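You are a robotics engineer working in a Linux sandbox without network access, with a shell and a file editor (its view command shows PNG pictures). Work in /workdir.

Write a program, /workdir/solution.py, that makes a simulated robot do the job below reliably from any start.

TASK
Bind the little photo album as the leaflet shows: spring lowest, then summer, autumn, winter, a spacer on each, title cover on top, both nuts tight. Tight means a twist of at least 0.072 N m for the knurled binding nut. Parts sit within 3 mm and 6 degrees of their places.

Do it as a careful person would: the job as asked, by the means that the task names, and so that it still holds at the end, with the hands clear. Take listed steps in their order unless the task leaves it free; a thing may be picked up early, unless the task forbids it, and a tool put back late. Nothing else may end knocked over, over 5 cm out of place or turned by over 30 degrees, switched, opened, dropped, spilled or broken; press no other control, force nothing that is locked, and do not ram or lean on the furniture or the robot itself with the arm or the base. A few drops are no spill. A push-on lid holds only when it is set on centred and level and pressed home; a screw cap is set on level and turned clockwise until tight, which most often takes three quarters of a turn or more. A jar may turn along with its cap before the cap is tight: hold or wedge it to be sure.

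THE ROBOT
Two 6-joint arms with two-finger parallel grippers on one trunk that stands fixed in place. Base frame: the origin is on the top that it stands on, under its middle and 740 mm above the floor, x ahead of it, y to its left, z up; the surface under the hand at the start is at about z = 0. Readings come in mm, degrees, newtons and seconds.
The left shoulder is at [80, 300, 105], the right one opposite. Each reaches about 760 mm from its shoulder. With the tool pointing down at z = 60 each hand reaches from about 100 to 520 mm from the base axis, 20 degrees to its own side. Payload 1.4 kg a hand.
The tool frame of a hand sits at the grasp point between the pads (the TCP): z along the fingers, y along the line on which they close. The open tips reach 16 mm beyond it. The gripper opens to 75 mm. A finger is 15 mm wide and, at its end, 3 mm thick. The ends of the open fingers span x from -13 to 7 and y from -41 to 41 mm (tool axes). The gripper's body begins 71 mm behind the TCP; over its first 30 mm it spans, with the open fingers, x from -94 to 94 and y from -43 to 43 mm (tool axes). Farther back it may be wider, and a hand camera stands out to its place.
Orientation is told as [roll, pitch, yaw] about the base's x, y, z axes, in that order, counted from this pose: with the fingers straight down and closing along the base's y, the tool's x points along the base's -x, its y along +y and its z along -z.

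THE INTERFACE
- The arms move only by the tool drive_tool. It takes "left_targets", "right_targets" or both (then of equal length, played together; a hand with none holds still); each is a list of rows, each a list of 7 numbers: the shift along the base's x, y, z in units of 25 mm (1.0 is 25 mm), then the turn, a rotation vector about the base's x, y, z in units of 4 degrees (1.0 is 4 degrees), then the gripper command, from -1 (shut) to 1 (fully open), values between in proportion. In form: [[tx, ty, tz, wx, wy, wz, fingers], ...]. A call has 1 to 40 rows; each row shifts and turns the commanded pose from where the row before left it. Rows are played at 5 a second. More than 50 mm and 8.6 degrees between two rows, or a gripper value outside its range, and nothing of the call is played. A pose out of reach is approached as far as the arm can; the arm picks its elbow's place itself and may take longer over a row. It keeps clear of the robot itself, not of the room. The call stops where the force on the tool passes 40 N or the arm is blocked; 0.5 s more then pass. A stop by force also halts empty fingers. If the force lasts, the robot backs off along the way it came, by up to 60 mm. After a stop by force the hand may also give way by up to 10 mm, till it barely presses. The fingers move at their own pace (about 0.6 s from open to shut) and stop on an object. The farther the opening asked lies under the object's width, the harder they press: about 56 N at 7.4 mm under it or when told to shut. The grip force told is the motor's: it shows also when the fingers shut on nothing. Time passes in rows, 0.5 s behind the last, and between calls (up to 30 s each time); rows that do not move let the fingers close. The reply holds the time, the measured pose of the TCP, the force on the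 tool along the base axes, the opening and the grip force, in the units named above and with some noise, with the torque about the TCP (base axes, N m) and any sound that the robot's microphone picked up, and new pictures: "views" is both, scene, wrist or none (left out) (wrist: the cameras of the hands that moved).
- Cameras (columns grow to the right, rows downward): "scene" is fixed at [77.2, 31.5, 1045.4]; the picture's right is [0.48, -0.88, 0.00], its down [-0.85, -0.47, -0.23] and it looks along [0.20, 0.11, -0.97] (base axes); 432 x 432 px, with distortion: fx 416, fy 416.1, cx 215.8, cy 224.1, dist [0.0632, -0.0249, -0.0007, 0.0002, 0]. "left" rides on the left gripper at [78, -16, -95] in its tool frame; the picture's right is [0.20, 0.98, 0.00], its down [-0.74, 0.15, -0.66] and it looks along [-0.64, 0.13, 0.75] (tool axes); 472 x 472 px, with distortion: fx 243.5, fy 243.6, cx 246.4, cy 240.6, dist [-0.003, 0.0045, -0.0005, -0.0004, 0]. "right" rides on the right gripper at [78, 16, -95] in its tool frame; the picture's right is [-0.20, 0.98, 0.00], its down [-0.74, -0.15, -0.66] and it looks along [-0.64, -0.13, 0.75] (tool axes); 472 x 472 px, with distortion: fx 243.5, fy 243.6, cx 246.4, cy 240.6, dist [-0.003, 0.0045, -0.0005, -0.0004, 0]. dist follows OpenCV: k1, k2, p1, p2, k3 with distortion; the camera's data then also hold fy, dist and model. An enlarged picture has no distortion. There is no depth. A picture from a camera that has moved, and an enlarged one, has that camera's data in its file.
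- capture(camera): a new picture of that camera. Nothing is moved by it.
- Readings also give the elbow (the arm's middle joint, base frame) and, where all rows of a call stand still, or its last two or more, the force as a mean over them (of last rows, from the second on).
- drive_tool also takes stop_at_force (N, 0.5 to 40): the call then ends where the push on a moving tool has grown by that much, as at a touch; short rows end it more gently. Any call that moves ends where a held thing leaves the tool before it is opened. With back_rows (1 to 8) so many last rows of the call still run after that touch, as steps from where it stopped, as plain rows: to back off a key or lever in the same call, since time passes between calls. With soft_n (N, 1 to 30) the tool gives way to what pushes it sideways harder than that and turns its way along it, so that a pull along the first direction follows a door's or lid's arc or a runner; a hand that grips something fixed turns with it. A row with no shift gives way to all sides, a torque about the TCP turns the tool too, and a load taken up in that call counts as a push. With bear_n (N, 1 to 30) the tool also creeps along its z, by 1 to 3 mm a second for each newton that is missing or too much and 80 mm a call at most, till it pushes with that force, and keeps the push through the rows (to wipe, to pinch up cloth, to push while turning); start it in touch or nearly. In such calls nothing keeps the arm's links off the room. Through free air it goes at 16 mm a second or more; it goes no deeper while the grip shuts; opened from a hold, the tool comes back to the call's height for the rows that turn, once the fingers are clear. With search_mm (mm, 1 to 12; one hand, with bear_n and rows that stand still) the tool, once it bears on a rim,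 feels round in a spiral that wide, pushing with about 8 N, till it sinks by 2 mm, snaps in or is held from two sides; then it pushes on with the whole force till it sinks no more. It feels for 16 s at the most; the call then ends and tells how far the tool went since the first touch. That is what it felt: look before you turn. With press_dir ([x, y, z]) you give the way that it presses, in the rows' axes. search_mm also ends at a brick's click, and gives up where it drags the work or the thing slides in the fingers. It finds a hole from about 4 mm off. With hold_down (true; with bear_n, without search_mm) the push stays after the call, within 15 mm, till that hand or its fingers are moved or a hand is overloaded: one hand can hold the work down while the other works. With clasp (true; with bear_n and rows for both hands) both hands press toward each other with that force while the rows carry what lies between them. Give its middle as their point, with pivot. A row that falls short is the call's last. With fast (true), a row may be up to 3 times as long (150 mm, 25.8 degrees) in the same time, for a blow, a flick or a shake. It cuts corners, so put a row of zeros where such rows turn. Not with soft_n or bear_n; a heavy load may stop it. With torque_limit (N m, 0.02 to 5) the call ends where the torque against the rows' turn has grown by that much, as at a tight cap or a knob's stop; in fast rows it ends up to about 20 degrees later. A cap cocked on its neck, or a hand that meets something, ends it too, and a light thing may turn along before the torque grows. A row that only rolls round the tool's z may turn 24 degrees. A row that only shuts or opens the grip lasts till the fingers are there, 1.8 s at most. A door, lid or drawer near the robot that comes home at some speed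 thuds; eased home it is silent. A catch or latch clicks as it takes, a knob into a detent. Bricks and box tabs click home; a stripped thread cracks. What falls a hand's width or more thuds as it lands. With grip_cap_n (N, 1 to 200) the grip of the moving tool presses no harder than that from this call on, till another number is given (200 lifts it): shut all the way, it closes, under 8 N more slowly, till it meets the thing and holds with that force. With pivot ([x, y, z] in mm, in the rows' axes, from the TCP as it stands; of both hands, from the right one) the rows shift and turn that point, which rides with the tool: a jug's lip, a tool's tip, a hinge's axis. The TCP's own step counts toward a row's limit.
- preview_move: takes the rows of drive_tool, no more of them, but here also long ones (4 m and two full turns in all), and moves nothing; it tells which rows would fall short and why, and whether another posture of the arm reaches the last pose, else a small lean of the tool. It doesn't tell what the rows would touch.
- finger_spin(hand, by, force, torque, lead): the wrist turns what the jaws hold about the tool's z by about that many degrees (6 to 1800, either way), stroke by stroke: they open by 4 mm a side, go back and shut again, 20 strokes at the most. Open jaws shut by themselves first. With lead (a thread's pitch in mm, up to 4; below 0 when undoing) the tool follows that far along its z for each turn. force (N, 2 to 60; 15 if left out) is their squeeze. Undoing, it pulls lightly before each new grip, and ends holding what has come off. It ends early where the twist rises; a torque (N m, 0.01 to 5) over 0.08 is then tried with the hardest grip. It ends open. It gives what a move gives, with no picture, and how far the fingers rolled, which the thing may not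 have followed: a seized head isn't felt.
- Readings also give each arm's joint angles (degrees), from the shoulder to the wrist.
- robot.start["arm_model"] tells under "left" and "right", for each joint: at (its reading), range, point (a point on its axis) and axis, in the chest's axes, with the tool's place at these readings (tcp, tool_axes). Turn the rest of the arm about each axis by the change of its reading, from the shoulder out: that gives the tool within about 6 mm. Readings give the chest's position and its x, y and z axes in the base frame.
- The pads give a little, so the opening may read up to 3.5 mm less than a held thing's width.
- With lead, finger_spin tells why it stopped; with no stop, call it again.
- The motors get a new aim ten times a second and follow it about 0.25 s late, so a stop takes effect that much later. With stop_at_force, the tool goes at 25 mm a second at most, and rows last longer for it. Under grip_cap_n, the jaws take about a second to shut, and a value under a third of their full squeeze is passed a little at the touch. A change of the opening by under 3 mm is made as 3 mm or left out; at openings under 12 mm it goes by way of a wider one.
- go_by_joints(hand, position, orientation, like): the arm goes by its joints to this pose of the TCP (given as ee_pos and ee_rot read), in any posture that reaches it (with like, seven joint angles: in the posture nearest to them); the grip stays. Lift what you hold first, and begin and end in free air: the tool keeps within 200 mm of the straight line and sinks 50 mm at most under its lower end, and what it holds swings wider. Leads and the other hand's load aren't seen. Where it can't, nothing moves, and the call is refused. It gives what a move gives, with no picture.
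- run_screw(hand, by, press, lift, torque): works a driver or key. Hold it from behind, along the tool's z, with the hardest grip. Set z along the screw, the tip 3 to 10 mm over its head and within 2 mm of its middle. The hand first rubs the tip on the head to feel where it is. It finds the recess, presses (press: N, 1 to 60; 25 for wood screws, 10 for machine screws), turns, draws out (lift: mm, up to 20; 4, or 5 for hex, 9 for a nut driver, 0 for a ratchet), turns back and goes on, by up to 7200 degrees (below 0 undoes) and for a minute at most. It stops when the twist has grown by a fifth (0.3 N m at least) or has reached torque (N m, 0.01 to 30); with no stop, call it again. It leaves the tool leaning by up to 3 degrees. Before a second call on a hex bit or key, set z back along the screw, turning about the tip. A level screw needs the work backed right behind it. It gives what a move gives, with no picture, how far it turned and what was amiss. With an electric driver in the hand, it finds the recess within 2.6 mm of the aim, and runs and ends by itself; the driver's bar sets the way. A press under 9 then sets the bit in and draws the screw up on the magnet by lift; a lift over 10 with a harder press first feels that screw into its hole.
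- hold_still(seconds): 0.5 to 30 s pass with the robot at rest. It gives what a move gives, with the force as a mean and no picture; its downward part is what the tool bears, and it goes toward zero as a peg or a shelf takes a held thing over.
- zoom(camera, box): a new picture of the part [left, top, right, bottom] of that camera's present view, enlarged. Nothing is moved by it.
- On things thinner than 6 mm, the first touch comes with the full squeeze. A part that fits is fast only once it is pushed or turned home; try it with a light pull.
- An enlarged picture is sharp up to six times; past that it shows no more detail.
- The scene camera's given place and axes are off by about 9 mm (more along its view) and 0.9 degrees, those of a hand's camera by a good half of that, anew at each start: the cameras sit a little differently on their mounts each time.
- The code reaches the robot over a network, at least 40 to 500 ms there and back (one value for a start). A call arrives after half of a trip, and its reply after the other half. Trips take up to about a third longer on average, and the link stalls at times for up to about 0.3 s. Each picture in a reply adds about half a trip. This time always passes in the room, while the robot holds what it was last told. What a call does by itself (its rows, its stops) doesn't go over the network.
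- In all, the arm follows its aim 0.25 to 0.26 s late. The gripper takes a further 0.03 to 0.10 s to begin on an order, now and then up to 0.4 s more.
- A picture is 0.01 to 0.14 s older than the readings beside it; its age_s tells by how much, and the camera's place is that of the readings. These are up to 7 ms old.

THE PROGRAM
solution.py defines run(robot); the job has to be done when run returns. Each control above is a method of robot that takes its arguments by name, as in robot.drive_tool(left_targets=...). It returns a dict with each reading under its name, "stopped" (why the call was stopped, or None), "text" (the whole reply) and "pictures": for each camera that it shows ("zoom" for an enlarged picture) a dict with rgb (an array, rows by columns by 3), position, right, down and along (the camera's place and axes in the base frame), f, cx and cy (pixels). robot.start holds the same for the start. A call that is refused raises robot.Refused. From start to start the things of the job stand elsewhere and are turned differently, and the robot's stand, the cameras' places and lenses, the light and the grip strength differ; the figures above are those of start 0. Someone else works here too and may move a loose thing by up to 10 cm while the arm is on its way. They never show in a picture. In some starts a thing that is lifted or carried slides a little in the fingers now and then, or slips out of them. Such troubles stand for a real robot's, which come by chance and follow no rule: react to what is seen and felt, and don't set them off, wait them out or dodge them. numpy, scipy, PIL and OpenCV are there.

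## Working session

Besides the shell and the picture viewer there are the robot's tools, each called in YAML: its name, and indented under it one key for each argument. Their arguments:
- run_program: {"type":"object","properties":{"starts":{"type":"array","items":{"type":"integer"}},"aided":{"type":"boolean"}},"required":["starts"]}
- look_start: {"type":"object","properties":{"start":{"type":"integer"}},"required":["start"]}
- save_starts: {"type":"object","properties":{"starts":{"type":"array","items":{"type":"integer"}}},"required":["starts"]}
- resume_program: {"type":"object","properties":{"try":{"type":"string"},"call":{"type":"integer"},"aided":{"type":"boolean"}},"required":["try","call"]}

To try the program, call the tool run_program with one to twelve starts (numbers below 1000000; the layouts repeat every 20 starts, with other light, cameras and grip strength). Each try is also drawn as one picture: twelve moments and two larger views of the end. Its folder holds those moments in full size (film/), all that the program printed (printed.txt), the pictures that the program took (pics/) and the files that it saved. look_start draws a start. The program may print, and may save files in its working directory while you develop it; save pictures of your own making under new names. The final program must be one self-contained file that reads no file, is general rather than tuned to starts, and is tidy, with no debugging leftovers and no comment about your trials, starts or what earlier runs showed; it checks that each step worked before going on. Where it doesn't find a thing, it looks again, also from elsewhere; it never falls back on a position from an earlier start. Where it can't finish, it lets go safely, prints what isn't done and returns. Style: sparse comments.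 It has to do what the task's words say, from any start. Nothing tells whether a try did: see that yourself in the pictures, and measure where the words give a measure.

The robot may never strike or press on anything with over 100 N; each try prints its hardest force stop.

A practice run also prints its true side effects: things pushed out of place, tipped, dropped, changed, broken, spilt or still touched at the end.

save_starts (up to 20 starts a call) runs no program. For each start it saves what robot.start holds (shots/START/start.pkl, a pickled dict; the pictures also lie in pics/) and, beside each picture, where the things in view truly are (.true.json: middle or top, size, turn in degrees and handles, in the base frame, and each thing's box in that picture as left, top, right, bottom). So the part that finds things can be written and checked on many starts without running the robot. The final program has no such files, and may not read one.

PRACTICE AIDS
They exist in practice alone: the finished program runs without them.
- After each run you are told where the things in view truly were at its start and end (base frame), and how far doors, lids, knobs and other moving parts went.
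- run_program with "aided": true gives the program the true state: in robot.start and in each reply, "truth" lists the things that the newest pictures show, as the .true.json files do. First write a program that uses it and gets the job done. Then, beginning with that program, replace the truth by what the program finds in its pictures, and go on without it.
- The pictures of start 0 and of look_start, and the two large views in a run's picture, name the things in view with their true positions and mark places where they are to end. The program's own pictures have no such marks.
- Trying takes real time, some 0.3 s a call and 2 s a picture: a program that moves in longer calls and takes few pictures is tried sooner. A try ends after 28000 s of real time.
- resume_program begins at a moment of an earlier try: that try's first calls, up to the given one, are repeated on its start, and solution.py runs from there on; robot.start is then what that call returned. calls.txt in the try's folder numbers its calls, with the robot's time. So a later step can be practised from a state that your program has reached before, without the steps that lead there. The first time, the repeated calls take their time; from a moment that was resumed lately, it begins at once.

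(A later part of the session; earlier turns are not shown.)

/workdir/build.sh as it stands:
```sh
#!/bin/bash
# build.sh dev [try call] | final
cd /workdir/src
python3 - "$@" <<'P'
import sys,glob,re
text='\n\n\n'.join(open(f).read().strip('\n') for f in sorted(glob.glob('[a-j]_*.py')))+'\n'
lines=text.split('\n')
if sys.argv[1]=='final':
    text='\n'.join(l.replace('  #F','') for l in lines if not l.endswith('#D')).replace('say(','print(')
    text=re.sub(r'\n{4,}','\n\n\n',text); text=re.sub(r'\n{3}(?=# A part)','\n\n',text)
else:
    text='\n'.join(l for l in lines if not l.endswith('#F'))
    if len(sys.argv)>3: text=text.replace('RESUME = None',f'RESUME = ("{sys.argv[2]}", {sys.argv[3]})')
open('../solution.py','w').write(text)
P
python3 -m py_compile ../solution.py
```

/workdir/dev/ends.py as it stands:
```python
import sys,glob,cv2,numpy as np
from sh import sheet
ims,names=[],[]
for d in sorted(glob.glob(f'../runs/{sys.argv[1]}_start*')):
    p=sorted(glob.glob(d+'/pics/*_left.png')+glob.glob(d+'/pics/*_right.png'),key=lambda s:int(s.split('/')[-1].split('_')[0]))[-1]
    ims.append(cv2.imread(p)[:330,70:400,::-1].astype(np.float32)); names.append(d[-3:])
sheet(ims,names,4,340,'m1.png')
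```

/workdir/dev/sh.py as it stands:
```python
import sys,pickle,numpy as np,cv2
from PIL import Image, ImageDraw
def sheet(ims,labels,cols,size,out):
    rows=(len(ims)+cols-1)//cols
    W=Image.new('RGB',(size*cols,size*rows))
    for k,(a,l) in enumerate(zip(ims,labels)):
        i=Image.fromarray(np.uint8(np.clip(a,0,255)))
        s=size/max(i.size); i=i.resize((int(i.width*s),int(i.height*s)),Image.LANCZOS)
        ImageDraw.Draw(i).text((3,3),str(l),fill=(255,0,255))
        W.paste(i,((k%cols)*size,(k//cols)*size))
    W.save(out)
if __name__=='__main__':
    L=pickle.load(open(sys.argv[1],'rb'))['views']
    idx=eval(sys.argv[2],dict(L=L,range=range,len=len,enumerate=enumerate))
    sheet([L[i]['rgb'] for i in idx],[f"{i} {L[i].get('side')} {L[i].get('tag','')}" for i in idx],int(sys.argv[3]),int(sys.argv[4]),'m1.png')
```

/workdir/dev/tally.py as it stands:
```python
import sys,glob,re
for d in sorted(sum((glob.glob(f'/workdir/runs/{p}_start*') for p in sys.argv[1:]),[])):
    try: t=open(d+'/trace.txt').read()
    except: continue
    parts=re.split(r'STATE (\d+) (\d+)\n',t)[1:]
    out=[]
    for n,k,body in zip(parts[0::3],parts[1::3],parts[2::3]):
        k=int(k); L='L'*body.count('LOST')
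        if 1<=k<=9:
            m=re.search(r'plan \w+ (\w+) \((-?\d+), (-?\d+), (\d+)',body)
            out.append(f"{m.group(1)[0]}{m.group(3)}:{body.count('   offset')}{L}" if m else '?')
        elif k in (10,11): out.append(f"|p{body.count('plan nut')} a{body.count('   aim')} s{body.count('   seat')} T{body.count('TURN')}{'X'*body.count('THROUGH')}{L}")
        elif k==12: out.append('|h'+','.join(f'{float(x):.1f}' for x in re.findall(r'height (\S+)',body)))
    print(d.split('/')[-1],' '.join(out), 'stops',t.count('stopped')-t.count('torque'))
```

```bash
cd /workdir/dev; python3 tally.py 053; for s in 323 325 345 374 348; do echo == $s; grep -e LOST -e "plan nut" -e "^inspect" -e THROUGH -e BLOCK -e "STATE.* 1[01]$" -e stopped -e blocked ../runs/053_start$s/trace.txt | grep -v torque | sed 's/np.float64//g' | cut -c1-150; done
```

```text
053_start214 r0:3 r15:3 l15:3 r8:3 r0:3 r8:3 l15:3 r0:3 l15:4 |p3 a4 s2 T13 |p2 a4 s2 T13 |h-0.0 stops 4
053_start323 r0:3 r22:3 l15:3 r15:3 r0:3 r15:3 l15:3 r0:3 l15:3 |p1 a4 s2 T13 |p6 a8 s3 T13X |h0.0 stops 4
053_start325 r0:3 l15:3 l8:3 r15:3 r0:3 r8:3 l8:3 r8:3 l8:3 |p5 a6 s2 T13LL |p3 a4 s2 T13 |h-0.2 stops 4
053_start334 r0:3 r15:3 l15:4 r8:3 r0:3 r8:3 l15:3 r0:3 l15:3 |p3 a5 s2 T12 |p2 a4 s2 T12 |h0.4 stops 4
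053_start335 r0:3 r15:4 l22:3 r15:3 r0:3 r15:3 l22:3 r0:3 r15:3 |p1 a4 s2 T13 |p2 a4 s2 T13L |h-0.1 stops 4
053_start336 r0:3 r8:3 l22:3 r0:3 r0:3 r0:3 l22:3 r0:3 l22:3 |p1 a4 s2 T12 |p4 a4 s2 T12L |h0.8 stops 4
053_start343 r0:3 r22:3 l15:3 r15:4 r0:3 r22:3 l15:3 r0:3 l15:3 |p1 a4 s2 T12 |p2 a4 s2 T13 |h0.0 stops 4
053_start345 r0:3 l15:3 l8:3 r15:5 r0:3 r8:3 l8:3 r8:3 l8:3 |p3 a5 s2 T13 |p3 a6 s2 T13 |h0.4 stops 4
053_start348 l8:4 l0:3 l8:3 l0:3 l22:3 l0:3 l0:3 l8:3 l0:3L |p2 a4 s2 T13 |p2 a4 s2 T12 |h0.1 stops 6
053_start354 r0:3 r15:3 l15:4 r8:3 r0:3 r8:3 l15:3 r0:3 l15:3 |p3 a5 s2 T12 |p2 a7 s2 T13 |h-0.0 stops 4
053_start362 r0:3 r8:3 l15:4 r8:3 r0:3 r0:3 l15:3 r0:3 l15:3 |p1 a5 s2 T12 |p3 a6 s2 T13 |h-0.0 stops 4
053_start374 r0:3 r15:3 l15:3 r8:3 r0:4 r8:3 l15:4 r0:3 l15:3 |p4 a4 s2 T12L |p2 a6 s2 T12 |h0.1 stops 4
== 323
STATE 398 10
inspect 141 [(40, 52), (20, 20), (16, 16)] [ -24.46 -395.09   16.58] 0.87 [(0.36), (0.87, 'S'), (0.87, 'S'), (0.86, 'S')]
plan nut right 1 8 -30 0 [-0.01  0.01 -1.    0.    0.   -2.5 ] True 0
STATE 538 11
inspect 182 [(49, 52), (0, 0), (0, 0)] [ -96.83 -400.87    8.5 ] 0.93 [(0.0), (0.95, 1), (0.95, 1), (0.94, 1)]
plan nut right 62 62 1 0 [-1.   -0.    0.01  0.    0.   -2.5 ] False 1
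inspect 188 [(49, 52), (0, 0), (0, 0)] [  68.72 -164.08   15.95] 0.94 [(1.0), (0.94, 93), (0.94, 93), (0.94, 93)]
plan nut right 40 41 -87 30 [-0.87  0.   -0.5   0.   -0.   -2.5 ] False 0
inspect 194 [(35, 52), (20, 20), (16, 16)] [  67.96 -166.33   13.5 ] 0.82 [(1.0), (0.81, 'S'), (0.81, 'S'), (0.35, 96)]
plan nut right 0 0 2 0 [ 0.03 -0.02 -1.    0.    0.   -2.5 ] True 0
THROUGH
inspect 206 [(34, 52), (20, 20), (12, 16)] [-57.19  39.65  15.25] 0.77 [(0.94), (0.78, 'S'), (0.78, 'S'), (0.45, 61)]
plan nut left 66 68 -64 30 [ 0.51 -0.01  0.86  0.   -0.   -2.5 ] False 1
inspect 212 [(49, 52), (20, 20), (17, 18)] [-57.89  44.03  17.48] 0.96 [(0.89), (0.96, 61), (0.96, 61), (0.96, 61)]
plan nut right 36 38 61 30 [ 0.88 -0.   -0.48  0.    0.   -2.5 ] False 0
inspect 218 [(35, 52), (20, 20), (14, 16)] [-58.02  41.42  14.7 ] 0.81 [(1.0), (0.78, 'S'), (0.78, 'S'), (0.46, 33)]
plan nut right 0 0 49 0 [ 0.   -0.02 -1.    0.    0.   -2.5 ] True 0
== 325
STATE 420 10
inspect 144 [(49, 52), (0, 0), (11, 18)] [ -94.6  -359.33    8.5 ] 0.89 [(0.0), (0.91, 175), (0.87, 174), (0.4, 99)]
plan nut right 38 38 -6 30 [ 0.86 -0.   -0.51  0.    0.   -2.5 ] False 0
LOST nut [ 177.74 -423.08    6.89]
inspect 147 [(43, 52), (0, 0), (10, 18)] [ -94.09 -359.68    7.26] 0.78 [(0.0), (0.79, 175), (0.78, 175), (0.75, 175)]
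plan nut right 63 63 -5 30 [ 0.86 -0.   -0.5   0.    0.   -2.5 ] False 0
LOST nut [ 177.29 -422.92    7.28]
inspect 150 [(43, 52), (0, 0), (12, 18)] [ -94.41 -359.79    7.28] 0.8 [(0.0), (0.81, 174), (0.8, 175), (0.8, 174)]
plan nut right 68 68 -6 0 [ 1.   -0.   -0.01 -3.    0.   -2.47] False 1
inspect 156 [(48, 52), (20, 20), (12, 18)] [  70.15 -164.75   15.  ] 0.92 [(1.0), (0.49, 15), (0.47, 101), (0.45, 109)]
plan nut right 36 36 12 30 [ 0.86  0.   -0.5   0.    0.   -2.5 ] False 0
inspect 162 [(33, 52), (20, 20), (16, 16)] [  72.44 -166.2    13.95] 0.8 [(1.0), (0.79, 'S'), (0.79, 'S'), (0.37, 83)]
plan nut right 0 0 12 0 [ 0.  -0.  -1.   0.   0.  -2.5] True 0
STATE 662 11
inspect 208 [(50, 52), (0, 0), (16, 18)] [ -58.2  -403.75    9.18] 0.94 [(0.25), (0.95, 89), (0.95, 89), (0.95, 89)]
plan nut right 68 68 -91 0 [-1.    0.   -0.01  3.    0.   -2.48] False 1
inspect 214 [(48, 52), (0, 0), (0, 0)] [  68.74 -163.87   17.07] 0.92 [(1.0), (0.92, 103), (0.92, 103), (0.91, 103)]
plan nut right 40 41 -77 30 [-0.86  0.   -0.5   0.    0.   -2.5 ] False 0
inspect 220 [(36, 52), (20, 20), (16, 16)] [  68.52 -166.81   13.53] 0.82 [(1.0), (0.81, 'S'), (0.81, 'S'), (0.35, 5)]
plan nut right 0 0 12 0 [ 0.01 -0.   -1.    0.    0.   -2.5 ] True 0
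== 345
STATE 416 10
inspect 143 [(43, 52), (0, 0), (13, 18)] [ -94.24 -360.11    7.35] 0.81 [(0.0), (0.81, 174), (0.81, 174), (0.54, 82)]
plan nut right 71 80 -6 15 [ 0.97 -0.    0.26 -2.9  -0.   -3.27] False 1
inspect 149 [(47, 52), (0, 0), (0, 0)] [  71.43 -165.28   16.27] 0.91 [(1.0), (0.91, 75), (0.91, 75), (0.91, 75)]
plan nut right 38 40 75 30 [ 0.86 -0.   -0.5   0.   -0.   -2.5 ] False 0
inspect 155 [(34, 52), (20, 20), (16, 16)] [  71.09 -166.28   13.66] 0.8 [(1.0), (0.8, 'S'), (0.79, 'S'), (0.33, 84)]
plan nut right 0 0 14 0 [ 0.    0.01 -1.    0.    0.   -2.5 ] True 0
STATE 617 11
inspect 198 [(49, 52), (0, 0), (17, 18)] [ -58.15 -403.69    8.85] 0.93 [(0.25), (0.93, 89), (0.93, 89), (0.93, 89)]
plan nut right 68 68 -91 0 [-1.   0.  -0.   3.   0.  -2.5] False 1
inspect 204 [(48, 52), (0, 0), (0, 0)] [  68.65 -164.79   16.61] 0.93 [(1.0), (0.94, 105), (0.93, 105), (0.92, 105)]
plan nut right 40 41 105 30 [ 0.87 -0.   -0.5   0.    0.   -2.5 ] False 0
inspect 210 [(35, 52), (20, 20), (16, 16)] [  73.56 -166.88   13.62] 0.82 [(1.0), (0.82, 'S'), (0.81, 'S'), (0.35, 84)]
plan nut right 1 1 -1 0 [ 0.   -0.01 -1.    0.    0.   -2.5 ] True 0
== 374
STATE 409 10
inspect 145 [(49, 52), (0, 0), (13, 18)] [   6.01 -409.41    6.93] 0.9 [(0.06), (0.9, 93), (0.89, 94), (0.89, 93)]
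plan nut right 62 62 -87 0 [-1.   -0.   -0.01  0.    0.   -2.5 ] False 1
LOST nut [ 336.87 -517.08    6.93]
inspect 148 [(46, 52), (20, 20), (15, 18)] [  80.7  -431.13    8.32] 0.91 [(0.0), (0.92, 160), (0.92, 160), (0.91, 160)]
plan nut right 63 63 -110 0 [ 0.    1.   -0.02  0.    0.   -2.5 ] False 1
inspect 153 [(50, 52), (0, 0), (0, 0)] [  72.45 -165.59   16.79] 0.96 [(1.0), (0.95, 96), (0.95, 96), (0.95, 96)]
plan nut right 40 41 -84 30 [ 0.86  0.   -0.5   0.    0.   -2.5 ] False 0
inspect 159 [(33, 52), (20, 20), (16, 16)] [  71.25 -167.     13.5 ] 0.8 [(1.0), (0.8, 'S'), (0.79, 'S'), (0.38, 16)]
plan nut right 0 0 5 0 [ 0.01 -0.01 -1.    0.    0.   -2.5 ] True 0
STATE 609 11
inspect 198 [(43, 52), (20, 20), (13, 18)] [ 164.25 -406.07    7.07] 0.87 [(0.14), (0.87, 'S'), (0.87, 'S'), (0.86, 'S')]
plan nut right 34 34 -40 15 [-0.25 -0.   -0.97  0.   -0.   -2.5 ] False 0
inspect 204 [(35, 52), (20, 20), (16, 16)] [  71.21 -165.7    13.5 ] 0.82 [(1.0), (0.82, 'S'), (0.81, 'S'), (0.36, 77)]
plan nut right 0 0 6 0 [ 0.   0.  -1.   0.   0.  -2.5] True 0
== 348
stopped stopped in row 9 (left hand): the held thing left the tool; the commanded pose is now the measured one 36.5
LOST title [242.54 514.63  40.15]
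STATE 417 10
inspect 144 [(47, 52), (0, 0), (0, 0)] [ -95.44 -235.89    7.28] 0.9 [(0.08), (0.83, 175), (0.8, 174), (0.58, 81)]
plan nut left 44 44 -5 30 [ 0.87 -0.   -0.5  -2.6   0.   -0.99] False 0
inspect 152 [(30, 52), (20, 20), (16, 16)] [ -60.25 -170.43   14.79] 0.77 [(0.89), (0.78, 'S'), (0.77, 'S'), (0.48, 142)]
plan nut left 0 1 -53 0 [-0.    0.02 -1.    0.    0.   -2.5 ] True 0
STATE 595 11
inspect 193 [(39, 52), (20, 20), (16, 16)] [ -24.54 -391.19   15.06] 0.86 [(0.42), (0.85, 'S'), (0.85, 'S'), (0.84, 'S')]
plan nut right 30 38 33 0 [-0.02  0.02 -1.    0.    0.   -2.5 ] False 0
inspect 199 [(32, 52), (20, 20), (16, 16)] [ -57.51 -170.16   13.98] 0.78 [(0.97), (0.79, 'S'), (0.79, 'S'), (0.48, 128)]
plan nut left 0 0 -52 0 [ 0.01  0.01 -1.    0.    0.   -2.5 ] True 0
```

```bash
cd /workdir; ./build.sh final; python3 dev/lint.py; wc -l solution.py; grep -n "open(\|imwrite\|np.save\|pickle\|truth" solution.py | head; md5sum solution.py
```

```text
unused top ['run']
Failed unused methods []
Lost unused methods []
View unused methods []
Outline unused methods []
Arm unused methods []
Cell unused methods []
Stacker unused methods []
Binder unused methods []
attrs set, never read set()
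misfit unused set() undefined {'self'}
over_album unused set() undefined {'self'}
room unused set() undefined {'self', 'post'}
long [] lines 1725
1725 solution.py
d5fe5193c921fd59f17ae58dfecb0af1  solution.py
```

run_program:
  starts: [400,401,402,403,404,405,406,407,408,409,410,411]

```text
start 400: the program ran to its end; ended at 1447 s after 790 calls; force stops 0; side effects: none; picture: runs/054_start400/film.png
truly, at the start (base frame, mm): green album page middle [319.0, -167.0, 20.0], turned -92.0 degrees; spacer strip middle [417.0, 200.0, 19.0], turned -90.0 degrees; yellow album page middle [459.0, 411.0, 20.0], turned -83.0 degrees; spacer strip middle [417.0, 142.0, 19.0], turned -90.0 degrees; orange album page middle [406.0, -171.0, 20.0], turned -92.0 degrees; spacer strip middle [417.0, 84.0, 19.0], turned -90.0 degrees; blue album page middle [373.0, 401.0, 20.0], turned -83.0 degrees; spacer strip middle [417.0, 26.0, 19.0], turned -90.0 degrees; title cover middle [287.0, 391.0, 19.0], turned -83.0 degrees; knurled binding nut middle [232.0, -114.0, 15.0], turned 55.0 degrees; knurled binding nut middle [218.0, -219.0, 15.0], turned 35.0 degrees; blue craft board middle [319.0, -167.0, 9.0], turned -92.0 degrees; blue craft board middle [373.0, 401.0, 9.0], turned -83.0 degrees; blue craft board middle [342.0, 113.0, 9.0], turned -90.0 degrees; back cover middle [302.0, 113.0, 26.0], turned -90.0 degrees; leaflet middle [606.0, 106.0, 133.0], turned -90.0 degrees
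truly, at the end (base frame, mm): green album page middle [302.0, 114.0, 14.0], turned -90.0 degrees; yellow album page middle [303.0, 114.0, 19.0], turned -89.0 degrees; orange album page middle [303.0, 114.0, 24.0], turned -89.0 degrees; spacer strip middle [301.0, 177.0, 30.0], turned -90.0 degrees; spacer strip middle [301.0, 177.0, 25.0], turned -89.0 degrees; title cover middle [302.0, 114.0, 33.0], turned -89.0 degrees; knurled binding nut middle [283.0, 177.0, 41.0], turned 151.0 degrees; knurled binding nut middle [321.0, 177.0, 41.0], turned -167.0 degrees; blue craft board middle [319.0, -167.0, 9.0], turned -92.0 degrees; blue craft board middle [373.0, 401.0, 9.0], turned -83.0 degrees; back cover middle [302.0, 114.0, 26.0], turned -90.0 degrees; blue craft board middle [342.0, 113.0, 9.0], turned -90.0 degrees
The album is bound and both nuts are tight.

start 401: the program ran to its end; ended at 1354 s after 700 calls; force stops 0; side effects: none; picture: runs/054_start401/film.png
truly, at the start (base frame, mm): green album page middle [349.0, -378.0, 20.0], turned -96.0 degrees; spacer strip middle [417.0, -12.0, 19.0], turned -90.0 degrees; yellow album page middle [450.0, 178.0, 20.0], turned -85.0 degrees; spacer strip middle [417.0, -70.0, 19.0], turned -90.0 degrees; orange album page middle [435.0, -387.0, 20.0], turned -96.0 degrees; spacer strip middle [417.0, -128.0, 19.0], turned -90.0 degrees; blue album page middle [363.0, 170.0, 20.0], turned -85.0 degrees; spacer strip middle [417.0, -186.0, 19.0], turned -90.0 degrees; title cover middle [277.0, 161.0, 19.0], turned -85.0 degrees; blue craft board middle [349.0, -378.0, 9.0], turned -96.0 degrees; blue craft board middle [363.0, 170.0, 9.0], turned -85.0 degrees; blue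 craft board middle [342.0, -99.0, 9.0], turned -90.0 degrees; back cover middle [302.0, -99.0, 26.0], turned -90.0 degrees; leaflet middle [607.0, -99.0, 133.0], turned -90.0 degrees
truly, at the end (base frame, mm): green album page middle [302.0, -99.0, 14.0], turned -90.0 degrees; spacer strip middle [302.0, -36.0, 15.0], turned -90.0 degrees; yellow album page middle [301.0, -99.0, 19.0], turned -90.0 degrees; spacer strip middle [302.0, -36.0, 20.0], turned -90.0 degrees; orange album page middle [302.0, -99.0, 24.0], turned -90.0 degrees; spacer strip middle [302.0, -36.0, 25.0], turned -90.0 degrees; blue album page middle [302.0, -99.0, 29.0], turned -90.0 degrees; spacer strip middle [302.0, -36.0, 30.0], turned -90.0 degrees; title cover middle [301.0, -98.0, 33.0], turned -90.0 degrees; knurled binding nut middle [283.0, -36.0, 41.0], turned 76.0 degrees; knurled binding nut middle [321.0, -36.0, 41.0], turned 38.0 degrees; blue craft board middle [349.0, -378.0, 9.0], turned -96.0 degrees; blue craft board middle [363.0, 170.0, 9.0], turned -85.0 degrees
The album is bound and both nuts are tight.

start 402: the program ran to its end; ended at 1782 s after 864 calls; force stops 0; side effects: none; picture: runs/054_start402/film.png
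truly, at the start (base frame, mm): green album page middle [341.0, -417.0, 20.0], turned -92.0 degrees; spacer strip middle [417.0, -83.0, 19.0], turned -90.0 degrees; yellow album page middle [411.0, 123.0, 20.0], turned -86.0 degrees; spacer strip middle [417.0, -141.0, 19.0], turned -90.0 degrees; orange album page middle [428.0, -421.0, 20.0], turned -92.0 degrees; spacer strip middle [417.0, -199.0, 19.0], turned -90.0 degrees; blue album page middle [324.0, 117.0, 20.0], turned -86.0 degrees; spacer strip middle [417.0, -257.0, 19.0], turned -90.0 degrees; title cover middle [238.0, 111.0, 19.0], turned -86.0 degrees; knurled binding nut middle [288.0, -513.0, 6.0], turned -5.0 degrees; knurled binding nut middle [257.0, -469.0, 15.0], turned -58.0 degrees; blue craft board middle [324.0, 117.0, 9.0], turned -86.0 degrees; blue craft board middle [341.0, -417.0, 9.0], turned -92.0 degrees; blue craft board middle [342.0, -170.0, 9.0], turned -90.0 degrees; back cover middle [302.0, -170.0, 26.0], turned -90.0 degrees; leaflet middle [607.0, -170.0, 133.0], turned -90.0 degrees
truly, at the end (base frame, mm): green album page middle [303.0, -169.0, 14.0], turned -90.0 degrees; spacer strip middle [303.0, -106.0, 15.0], turned -90.0 degrees; yellow album page middle [302.0, -169.0, 19.0], turned -90.0 degrees; spacer strip middle [303.0, -107.0, 20.0], turned -90.0 degrees; orange album page middle [302.0, -170.0, 24.0], turned -90.0 degrees; spacer strip middle [303.0, -107.0, 25.0], turned -90.0 degrees; blue album page middle [302.0, -169.0, 29.0], turned -90.0 degrees; spacer strip middle [302.0, -107.0, 30.0], turned -90.0 degrees; title cover middle [303.0, -169.0, 33.0], turned -90.0 degrees; knurled binding nut middle [284.0, -106.0, 41.0], turned -4.0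 degrees; knurled binding nut middle [322.0, -107.0, 41.0], turned 93.0 degrees; blue craft board middle [324.0, 117.0, 9.0], turned -86.0 degrees; blue craft board middle [341.0, -417.0, 9.0], turned -92.0 degrees; back cover middle [303.0, -170.0, 26.0], turned -90.0 degrees; blue craft board middle [342.0, -170.0, 9.0], turned -90.0 degrees
The album is bound and both nuts are tight.

start 403: the program ran to its end; ended at 1433 s after 730 calls; force stops 0; side effects: none; picture: runs/054_start403/film.png
truly, at the start (base frame, mm): green album page middle [342.0, -415.0, 20.0], turned -90.0 degrees; spacer strip middle [417.0, -83.0, 19.0], turned -90.0 degrees; yellow album page middle [447.0, 130.0, 20.0], turned -80.0 degrees; spacer strip middle [417.0, -141.0, 19.0], turned -90.0 degrees; orange album page middle [429.0, -415.0, 20.0], turned -90.0 degrees; spacer strip middle [417.0, -199.0, 19.0], turned -90.0 degrees; blue album page middle [361.0, 115.0, 20.0], turned -80.0 degrees; spacer strip middle [417.0, -257.0, 19.0], turned -90.0 degrees; title cover middle [275.0, 100.0, 19.0], turned -80.0 degrees; knurled binding nut middle [279.0, -500.0, 15.0], turned 120.0 degrees; knurled binding nut middle [207.0, -506.0, 6.0], turned 92.0 degrees; blue craft board middle [361.0, 115.0, 9.0], turned -80.0 degrees; blue craft board middle [342.0, -415.0, 9.0], turned -90.0 degrees; blue craft board middle [342.0, -170.0, 9.0], turned -90.0 degrees; back cover middle [302.0, -170.0, 26.0], turned -90.0 degrees; leaflet middle [607.0, -170.0, 133.0], turned -90.0 degrees
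truly, at the end (base frame, mm): green album page middle [303.0, -169.0, 14.0], turned -90.0 degrees; spacer strip middle [303.0, -106.0, 15.0], turned -90.0 degrees; yellow album page middle [303.0, -169.0, 19.0], turned -90.0 degrees; spacer strip middle [302.0, -106.0, 20.0], turned -90.0 degrees; orange album page middle [303.0, -169.0, 24.0], turned -90.0 degrees; spacer strip middle [302.0, -106.0, 25.0], turned -90.0 degrees; blue album page middle [303.0, -169.0, 29.0], turned -90.0 degrees; spacer strip middle [302.0, -106.0, 30.0], turned -90.0 degrees; title cover middle [302.0, -169.0, 33.0], turned -90.0 degrees; knurled binding nut middle [321.0, -106.0, 41.0], turned -87.0 degrees; knurled binding nut middle [283.0, -106.0, 41.0], turned 136.0 degrees; blue craft board middle [342.0, -415.0, 9.0], turned -90.0 degrees; blue craft board middle [361.0, 115.0, 9.0], turned -80.0 degrees; back cover middle [302.0, -169.0, 26.0], turned -90.0 degrees; blue craft board middle [342.0, -169.0, 9.0], turned -90.0 degrees
The album is bound and both nuts are tight.

start 404: the program ran to its end; ended at 1383 s after 732 calls; force stops 0; side effects: none; picture: runs/054_start404/film.png
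truly, at the start (base frame, mm): green album page middle [332.0, -72.0, 20.0], turned -89.0 degrees; spacer strip middle [417.0, 271.0, 19.0], turned -90.0 degrees; yellow album page middle [393.0, 489.0, 20.0], turned -70.0 degrees; spacer strip middle [417.0, 213.0, 19.0], turned -90.0 degrees; orange album page middle [419.0, -69.0, 20.0], turned -89.0 degrees; spacer strip middle [417.0, 155.0, 19.0], turned -90.0 degrees; blue album page middle [311.0, 459.0, 20.0], turned -70.0 degrees; spacer strip middle [417.0, 97.0, 19.0], turned -90.0 degrees; title cover middle [229.0, 429.0, 19.0], turned -70.0 degrees; knurled binding nut middle [216.0, -51.0, 15.0], turned 16.0 degrees; knurled binding nut middle [253.0, -153.0, 15.0], turned 104.0 degrees; blue craft board middle [332.0, -72.0, 9.0], turned -89.0 degrees; blue craft board middle [311.0, 459.0, 9.0], turned -70.0 degrees; blue craft board middle [342.0, 184.0, 9.0], turned -90.0 degrees; back cover middle [302.0, 184.0, 26.0], turned -90.0 degrees
truly, at the end (base frame, mm): green album page middle [303.0, 184.0, 14.0], turned -90.0 degrees; blue album page middle [302.0, 184.0, 29.0], turned -89.0 degrees; spacer strip middle [302.0, 247.0, 30.0], turned -89.0 degrees; title cover middle [303.0, 184.0, 33.0], turned -89.0 degrees; knurled binding nut middle [321.0, 247.0, 41.0], turned 97.0 degrees; knurled binding nut middle [283.0, 247.0, 41.0], turned 154.0 degrees; blue craft board middle [311.0, 459.0, 9.0], turned -70.0 degrees; blue craft board middle [332.0, -72.0, 9.0], turned -89.0 degrees; back cover middle [302.0, 184.0, 26.0], turned -90.0 degrees; blue craft board middle [342.0, 184.0, 9.0], turned -90.0 degrees
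The album is bound and both nuts are tight.

start 405: the program ran to its end; ended at 1489 s after 837 calls; force stops 0; side effects: none; picture: runs/054_start405/film.png
truly, at the start (base frame, mm): green album page middle [342.0, -344.0, 20.0], turned -90.0 degrees; spacer strip middle [417.0, -12.0, 19.0], turned -90.0 degrees; yellow album page middle [450.0, 185.0, 20.0], turned -93.0 degrees; spacer strip middle [417.0, -70.0, 19.0], turned -90.0 degrees; orange album page middle [429.0, -344.0, 20.0], turned -90.0 degrees; spacer strip middle [417.0, -128.0, 19.0], turned -90.0 degrees; blue album page middle [363.0, 190.0, 20.0], turned -93.0 degrees; spacer strip middle [417.0, -186.0, 19.0], turned -90.0 degrees; title cover middle [277.0, 195.0, 19.0], turned -93.0 degrees; knurled binding nut middle [245.0, -438.0, 6.0], turned 2.0 degrees; blue craft board middle [363.0, 190.0, 9.0], turned -93.0 degrees; blue craft board middle [342.0, -344.0, 9.0], turned -90.0 degrees; blue craft board middle [342.0, -99.0, 9.0], turned -90.0 degrees; back cover middle [302.0, -99.0, 26.0], turned -90.0 degrees; leaflet middle [607.0, -99.0, 133.0], turned -90.0 degrees
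truly, at the end (base frame, mm): green album page middle [302.0, -98.0, 14.0], turned -89.0 degrees; spacer strip middle [302.0, -35.0, 15.0], turned -89.0 degrees; yellow album page middle [302.0, -98.0, 19.0], turned -90.0 degrees; spacer strip middle [302.0, -35.0, 20.0], turned -90.0 degrees; orange album page middle [302.0, -98.0, 24.0], turned -90.0 degrees; spacer strip middle [302.0, -35.0, 25.0], turned -90.0 degrees; blue album page middle [301.0, -98.0, 29.0], turned -90.0 degrees; spacer strip middle [301.0, -35.0, 30.0], turned -90.0 degrees; title cover middle [302.0, -98.0, 33.0], turned -89.0 degrees; knurled binding nut middle [283.0, -35.0, 41.0], turned 25.0 degrees; knurled binding nut middle [321.0, -35.0, 41.0], turned -167.0 degrees; blue craft board middle [342.0, -344.0, 9.0], turned -90.0 degrees; blue craft board middle [363.0, 190.0, 9.0], turned -93.0 degrees; back cover middle [302.0, -98.0, 26.0], turned -90.0 degrees; blue craft board middle [342.0, -98.0, 9.0], turned -90.0 degrees
The album is bound and both nuts are tight.

start 406: the program ran to its end; ended at 1379 s after 737 calls; force stops 0; side effects: none; picture: runs/054_start406/film.png
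truly, at the start (base frame, mm): green album page middle [343.0, -64.0, 20.0], turned -90.0 degrees; spacer strip middle [417.0, 271.0, 19.0], turned -90.0 degrees; yellow album page middle [402.0, 444.0, 20.0], turned -89.0 degrees; spacer strip middle [417.0, 213.0, 19.0], turned -90.0 degrees; orange album page middle [430.0, -63.0, 20.0], turned -90.0 degrees; spacer strip middle [417.0, 155.0, 19.0], turned -90.0 degrees; blue album page middle [315.0, 443.0, 20.0], turned -89.0 degrees; spacer strip middle [417.0, 97.0, 19.0], turned -90.0 degrees; title cover middle [228.0, 442.0, 19.0], turned -89.0 degrees; knurled binding nut middle [258.0, -99.0, 15.0], turned -90.0 degrees; blue craft board middle [342.0, 184.0, 9.0], turned -90.0 degrees; back cover middle [302.0, 184.0, 26.0], turned -90.0 degrees; blue craft board middle [315.0, 443.0, 9.0], turned -89.0 degrees; blue craft board middle [343.0, -64.0, 9.0], turned -90.0 degrees; leaflet middle [607.0, 184.0, 133.0], turned -90.0 degrees
truly, at the end (base frame, mm): green album page middle [302.0, 185.0, 14.0], turned -89.0 degrees; spacer strip middle [301.0, 247.0, 15.0], turned -90.0 degrees; yellow album page middle [302.0, 184.0, 19.0], turned -90.0 degrees; spacer strip middle [301.0, 247.0, 20.0], turned -90.0 degrees; orange album page middle [302.0, 185.0, 24.0], turned -90.0 degrees; spacer strip middle [302.0, 247.0, 25.0], turned -90.0 degrees; blue album page middle [302.0, 184.0, 29.0], turned -90.0 degrees; spacer strip middle [301.0, 248.0, 30.0], turned -90.0 degrees; title cover middle [302.0, 185.0, 33.0], turned -90.0 degrees; knurled binding nut middle [283.0, 247.0, 41.0], turned 42.0 degrees; knurled binding nut middle [321.0, 248.0, 41.0], turned 136.0 degrees; blue craft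 board middle [315.0, 443.0, 9.0], turned -89.0 degrees; blue craft board middle [343.0, -64.0, 9.0], turned -90.0 degrees; back cover middle [302.0, 184.0, 26.0], turned -90.0 degrees; blue craft board middle [342.0, 184.0, 9.0], turned -90.0 degrees
The album is bound and both nuts are tight.

start 407: the program ran to its end; ended at 1530 s after 713 calls; force stops 0; side effects: none; picture: runs/054_start407/film.png
truly, at the start (base frame, mm): green album page middle [323.0, -344.0, 20.0], turned -88.0 degrees; spacer strip middle [417.0, -12.0, 19.0], turned -90.0 degrees; yellow album page middle [430.0, 168.0, 20.0], turned -83.0 degrees; spacer strip middle [417.0, -70.0, 19.0], turned -90.0 degrees; orange album page middle [410.0, -341.0, 20.0], turned -88.0 degrees; spacer strip middle [417.0, -128.0, 19.0], turned -90.0 degrees; blue album page middle [344.0, 158.0, 20.0], turned -83.0 degrees; spacer strip middle [417.0, -186.0, 19.0], turned -90.0 degrees; title cover middle [258.0, 148.0, 19.0], turned -83.0 degrees; knurled binding nut middle [227.0, -302.0, 15.0], turned -54.0 degrees; blue craft board middle [344.0, 158.0, 9.0], turned -83.0 degrees; blue craft board middle [323.0, -344.0, 9.0], turned -88.0 degrees; blue craft board middle [342.0, -99.0, 9.0], turned -90.0 degrees; back cover middle [302.0, -99.0, 26.0], turned -90.0 degrees; leaflet middle [607.0, -99.0, 133.0], turned -90.0 degrees
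truly, at the end (base frame, mm): green album page middle [303.0, -98.0, 14.0], turned -90.0 degrees; spacer strip middle [303.0, -35.0, 15.0], turned -90.0 degrees; yellow album page middle [302.0, -98.0, 19.0], turned -90.0 degrees; spacer strip middle [303.0, -35.0, 20.0], turned -90.0 degrees; orange album page middle [302.0, -98.0, 24.0], turned -90.0 degrees; spacer strip middle [302.0, -35.0, 25.0], turned -90.0 degrees; blue album page middle [302.0, -98.0, 29.0], turned -90.0 degrees; spacer strip middle [302.0, -35.0, 30.0], turned -90.0 degrees; title cover middle [302.0, -98.0, 33.0], turned -90.0 degrees; knurled binding nut middle [321.0, -35.0, 41.0], turned 114.0 degrees; knurled binding nut middle [283.0, -35.0, 41.0], turned 6.0 degrees; blue craft board middle [323.0, -344.0, 9.0], turned -88.0 degrees; blue craft board middle [344.0, 158.0, 9.0], turned -83.0 degrees; back cover middle [302.0, -98.0, 26.0], turned -90.0 degrees; blue craft board middle [342.0, -98.0, 9.0], turned -90.0 degrees
The album is bound and both nuts are tight.

start 408: the program ran to its end; ended at 1503 s after 751 calls; force stops 0; side effects: none; picture: runs/054_start408/film.png
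truly, at the start (base frame, mm): green album page middle [337.0, -60.0, 20.0], turned -91.0 degrees; spacer strip middle [417.0, 271.0, 19.0], turned -90.0 degrees; yellow album page middle [408.0, 463.0, 20.0], turned -90.0 degrees; spacer strip middle [417.0, 213.0, 19.0], turned -90.0 degrees; orange album page middle [424.0, -61.0, 20.0], turned -91.0 degrees; spacer strip middle [417.0, 155.0, 19.0], turned -90.0 degrees; blue album page middle [321.0, 464.0, 20.0], turned -90.0 degrees; spacer strip middle [417.0, 97.0, 19.0], turned -90.0 degrees; title cover middle [234.0, 464.0, 19.0], turned -90.0 degrees; knurled binding nut middle [277.0, -144.0, 15.0], turned -23.0 degrees; knurled binding nut middle [208.0, 12.0, 6.0], turned 87.0 degrees; blue craft board middle [337.0, -60.0, 9.0], turned -91.0 degrees; blue craft board middle [321.0, 464.0, 9.0], turned -90.0 degrees; blue craft board middle [342.0, 184.0, 9.0], turned -90.0 degrees; back cover middle [302.0, 184.0, 26.0], turned -90.0 degrees
truly, at the end (base frame, mm): yellow album page middle [302.0, 184.0, 19.0], turned -90.0 degrees; blue album page middle [302.0, 184.0, 29.0], turned -90.0 degrees; title cover middle [302.0, 184.0, 33.0], turned -90.0 degrees; knurled binding nut middle [283.0, 247.0, 41.0], turned 177.0 degrees; knurled binding nut middle [321.0, 247.0, 41.0], turned 48.0 degrees; blue craft board middle [321.0, 464.0, 9.0], turned -90.0 degrees; blue craft board middle [337.0, -60.0, 9.0], turned -91.0 degrees; back cover middle [302.0, 184.0, 26.0], turned -90.0 degrees; blue craft board middle [342.0, 184.0, 9.0], turned -90.0 degrees
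The album is bound and both nuts are tight.

start 409: the program ran to its end; ended at 1517 s after 786 calls; force stops 0; side effects: none; picture: runs/054_start409/film.png
truly, at the start (base frame, mm): green album page middle [342.0, -415.0, 20.0], turned -90.0 degrees; spacer strip middle [417.0, -83.0, 19.0], turned -90.0 degrees; yellow album page middle [400.0, 82.0, 20.0], turned -84.0 degrees; spacer strip middle [417.0, -141.0, 19.0], turned -90.0 degrees; orange album page middle [429.0, -415.0, 20.0], turned -90.0 degrees; spacer strip middle [417.0, -199.0, 19.0], turned -90.0 degrees; blue album page middle [314.0, 74.0, 20.0], turned -84.0 degrees; spacer strip middle [417.0, -257.0, 19.0], turned -90.0 degrees; title cover middle [227.0, 65.0, 19.0], turned -84.0 degrees; knurled binding nut middle [263.0, -486.0, 15.0], turned -29.0 degrees; knurled binding nut middle [233.0, -509.0, 6.0], turned 1.0 degrees; blue craft board middle [342.0, -415.0, 9.0], turned -90.0 degrees; blue craft board middle [342.0, -170.0, 9.0], turned -90.0 degrees; back cover middle [302.0, -170.0, 26.0], turned -90.0 degrees; blue craft board middle [314.0, 74.0, 9.0], turned -84.0 degrees; leaflet middle [607.0, -170.0, 133.0], turned -90.0 degrees
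truly, at the end (base frame, mm): green album page middle [303.0, -169.0, 14.0], turned -90.0 degrees; spacer strip middle [301.0, -106.0, 30.0], turned -89.0 degrees; yellow album page middle [303.0, -169.0, 19.0], turned -89.0 degrees; spacer strip middle [302.0, -106.0, 15.0], turned -90.0 degrees; orange album page middle [302.0, -170.0, 24.0], turned -90.0 degrees; spacer strip middle [302.0, -107.0, 20.0], turned -90.0 degrees; blue album page middle [302.0, -169.0, 29.0], turned -90.0 degrees; spacer strip middle [302.0, -106.0, 25.0], turned -90.0 degrees; title cover middle [302.0, -169.0, 33.0], turned -89.0 degrees; knurled binding nut middle [321.0, -106.0, 41.0], turned 142.0 degrees; knurled binding nut middle [283.0, -106.0, 41.0], turned -91.0 degrees; blue craft board middle [342.0, -415.0, 9.0], turned -90.0 degrees; blue craft board middle [314.0, 74.0, 9.0], turned -84.0 degrees; back cover middle [302.0, -169.0, 26.0], turned -90.0 degrees; blue craft board middle [342.0, -169.0, 9.0], turned -90.0 degrees
The album is bound and both nuts are tight.

start 410: the program ran to its end; ended at 1403 s after 726 calls; force stops 0; side effects: none; picture: runs/054_start410/film.png
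truly, at the start (base frame, mm): green album page middle [325.0, -411.0, 20.0], turned -94.0 degrees; spacer strip middle [417.0, -83.0, 19.0], turned -90.0 degrees; yellow album page middle [411.0, 106.0, 20.0], turned -92.0 degrees; spacer strip middle [417.0, -141.0, 19.0], turned -90.0 degrees; orange album page middle [412.0, -417.0, 20.0], turned -94.0 degrees; spacer strip middle [417.0, -199.0, 19.0], turned -90.0 degrees; blue album page middle [324.0, 108.0, 20.0], turned -92.0 degrees; spacer strip middle [417.0, -257.0, 19.0], turned -90.0 degrees; title cover middle [237.0, 110.0, 19.0], turned -92.0 degrees; knurled binding nut middle [216.0, -479.0, 15.0], turned 44.0 degrees; knurled binding nut middle [238.0, -439.0, 15.0], turned -94.0 degrees; blue craft board middle [324.0, 108.0, 9.0], turned -92.0 degrees; blue craft board middle [325.0, -411.0, 9.0], turned -94.0 degrees; blue craft board middle [342.0, -170.0, 9.0], turned -90.0 degrees; back cover middle [302.0, -170.0, 26.0], turned -90.0 degrees; leaflet middle [607.0, -170.0, 133.0], turned -90.0 degrees
truly, at the end (base frame, mm): green album page middle [303.0, -169.0, 14.0], turned -89.0 degrees; spacer strip middle [302.0, -106.0, 15.0], turned -90.0 degrees; yellow album page middle [302.0, -170.0, 19.0], turned -90.0 degrees; spacer strip middle [302.0, -106.0, 20.0], turned -90.0 degrees; orange album page middle [302.0, -169.0, 24.0], turned -90.0 degrees; spacer strip middle [301.0, -106.0, 25.0], turned -90.0 degrees; blue album page middle [301.0, -169.0, 29.0], turned -90.0 degrees; spacer strip middle [302.0, -106.0, 30.0], turned -89.0 degrees; title cover middle [302.0, -169.0, 33.0], turned -89.0 degrees; knurled binding nut middle [321.0, -106.0, 41.0], turned -131.0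 degrees; knurled binding nut middle [283.0, -106.0, 41.0], turned 52.0 degrees; blue craft board middle [324.0, 108.0, 9.0], turned -92.0 degrees; blue craft board middle [325.0, -411.0, 9.0], turned -94.0 degrees; back cover middle [302.0, -169.0, 26.0], turned -90.0 degrees; blue craft board middle [342.0, -169.0, 9.0], turned -90.0 degrees
The album is bound and both nuts are tight.

start 411: the program ran to its end; ended at 1369 s after 714 calls; force stops 0; side effects: none; picture: runs/054_start411/film.png
truly, at the start (base frame, mm): green album page middle [321.0, -96.0, 20.0], turned -81.0 degrees; spacer strip middle [417.0, 271.0, 19.0], turned -90.0 degrees; yellow album page middle [425.0, 450.0, 20.0], turned -97.0 degrees; spacer strip middle [417.0, 213.0, 19.0], turned -90.0 degrees; orange album page middle [407.0, -83.0, 20.0], turned -81.0 degrees; spacer strip middle [417.0, 155.0, 19.0], turned -90.0 degrees; blue album page middle [338.0, 461.0, 20.0], turned -97.0 degrees; spacer strip middle [417.0, 97.0, 19.0], turned -90.0 degrees; title cover middle [252.0, 472.0, 19.0], turned -97.0 degrees; knurled binding nut middle [211.0, -67.0, 15.0], turned 151.0 degrees; knurled binding nut middle [211.0, -146.0, 15.0], turned 133.0 degrees; blue craft board middle [321.0, -96.0, 9.0], turned -81.0 degrees; blue craft board middle [338.0, 461.0, 9.0], turned -97.0 degrees; blue craft board middle [342.0, 184.0, 9.0], turned -90.0 degrees; back cover middle [302.0, 184.0, 26.0], turned -90.0 degrees
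truly, at the end (base frame, mm): green album page middle [302.0, 185.0, 14.0], turned -90.0 degrees; yellow album page middle [303.0, 184.0, 19.0], turned -89.0 degrees; orange album page middle [302.0, 185.0, 24.0], turned -89.0 degrees; blue album page middle [303.0, 185.0, 29.0], turned -89.0 degrees; title cover middle [301.0, 185.0, 33.0], turned -90.0 degrees; knurled binding nut middle [321.0, 248.0, 41.0], turned -9.0 degrees; knurled binding nut middle [283.0, 248.0, 41.0], turned -27.0 degrees; blue craft board middle [338.0, 461.0, 9.0], turned -97.0 degrees; blue craft board middle [321.0, -96.0, 9.0], turned -81.0 degrees; back cover middle [302.0, 185.0, 26.0], turned -90.0 degrees; blue craft board middle [342.0, 184.0, 9.0], turned -90.0 degrees
The album is bound and both nuts are tight.
```

```bash
cd /workdir; md5sum solution.py; for d in runs/054_*; do echo "$d: $(cat $d/printed.txt | tr '\n' '|')"; done; cd dev; python3 ends.py 054
```

```text
d5fe5193c921fd59f17ae58dfecb0af1  solution.py
runs/054_start400: The album is bound and both nuts are tight.|
runs/054_start401: The album is bound and both nuts are tight.|
runs/054_start402: The album is bound and both nuts are tight.|
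runs/054_start403: The album is bound and both nuts are tight.|
runs/054_start404: The album is bound and both nuts are tight.|
runs/054_start405: The album is bound and both nuts are tight.|
runs/054_start406: The album is bound and both nuts are tight.|
runs/054_start407: The album is bound and both nuts are tight.|
runs/054_start408: The album is bound and both nuts are tight.|
runs/054_start409: The album is bound and both nuts are tight.|
runs/054_start410: The album is bound and both nuts are tight.|
runs/054_start411: The album is bound and both nuts are tight.|
```

View /workdir/dev/m1.png

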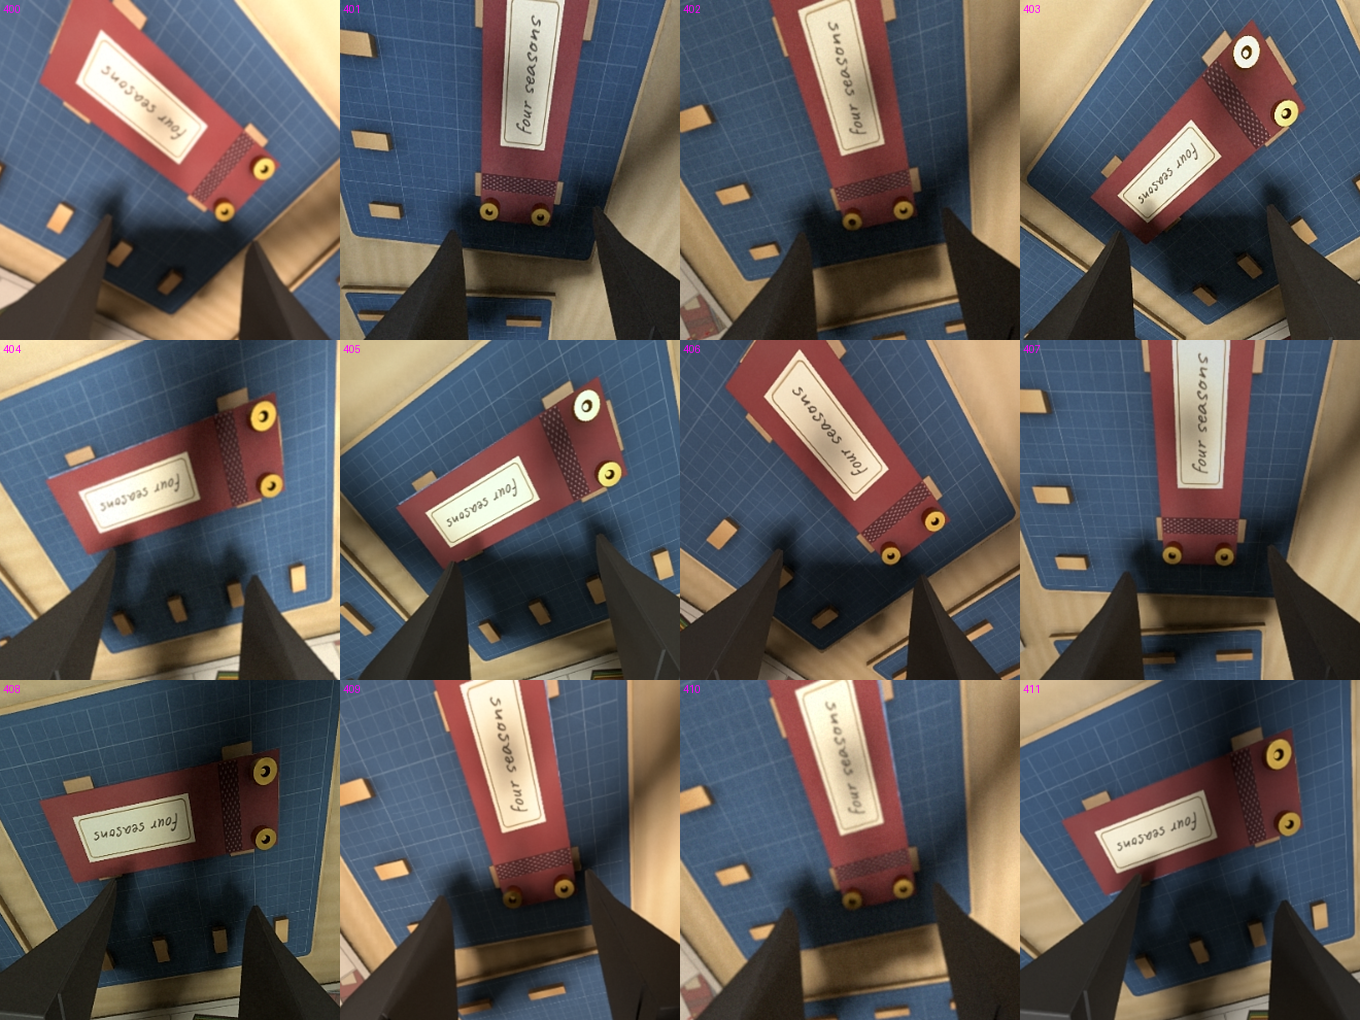

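```bash
cd /workdir; ls runs/054_start402; head -5 runs/054_start402/calls.txt | cut -c1-300; echo ...; tail -40 runs/054_start402/calls.txt | cut -c1-260; for d in runs/054_*; do echo "$d thud:$(grep -ci thud $d/calls.txt) left:$(grep -ci 'left the\|slip' $d/calls.txt) torque:$(grep -ci 'torque' $d/calls.txt) spin:$(grep -c finger_spin $d/calls.txt)"; done
```

```text
calls.txt
film
film.png
pics
printed.txt
solution.py
1 7.2 s drive_tool
2 11.6 s drive_tool
3 11.9 s capture
4 16.2 s drive_tool
5 16.6 s capture
...
825 1676.4 s capture
826 1677.0 s zoom
827 1679.0 s drive_tool
828 1687.7 s drive_tool
829 1689.4 s drive_tool
830 1697.3 s drive_tool
831 1697.7 s capture
832 1698.3 s zoom
833 1700.4 s drive_tool
834 1709.1 s drive_tool
835 1710.8 s drive_tool
836 1718.7 s drive_tool
837 1719.1 s capture
838 1719.7 s zoom
839 1721.3 s drive_tool
840 1723.2 s drive_tool
841 1732.6 s drive_tool
842 1734.4 s hold_still
843 1736.5 s drive_tool
844 1743.4 s drive_tool
845 1743.8 s capture
846 1744.4 s zoom
847 1746.1 s drive_tool
848 1747.9 s drive_tool
849 1750.6 s drive_tool
850 1752.5 s hold_still
851 1754.2 s drive_tool
852 1756.8 s drive_tool
853 1757.2 s capture
854 1757.8 s zoom
855 1759.7 s drive_tool
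856 1762.0 s drive_tool
857 1763.6 s drive_tool
858 1767.0 s drive_tool
859 1767.3 s capture
860 1769.0 s drive_tool
861 1770.5 s drive_tool
862 1778.3 s drive_tool
863 1780.0 s drive_tool
864 1781.5 s drive_tool
runs/054_start400 thud:0 left:0 torque:0 spin:0
runs/054_start401 thud:0 left:0 torque:0 spin:0
runs/054_start402 thud:0 left:0 torque:0 spin:0
runs/054_start403 thud:0 left:0 torque:0 spin:0
runs/054_start404 thud:0 left:0 torque:0 spin:0
runs/054_start405 thud:0 left:0 torque:0 spin:0
runs/054_start406 thud:0 left:0 torque:0 spin:0
runs/054_start407 thud:0 left:0 torque:0 spin:0
runs/054_start408 thud:0 left:0 torque:0 spin:0
runs/054_start409 thud:0 left:0 torque:0 spin:0
runs/054_start410 thud:0 left:0 torque:0 spin:0
runs/054_start411 thud:0 left:0 torque:0 spin:0
```

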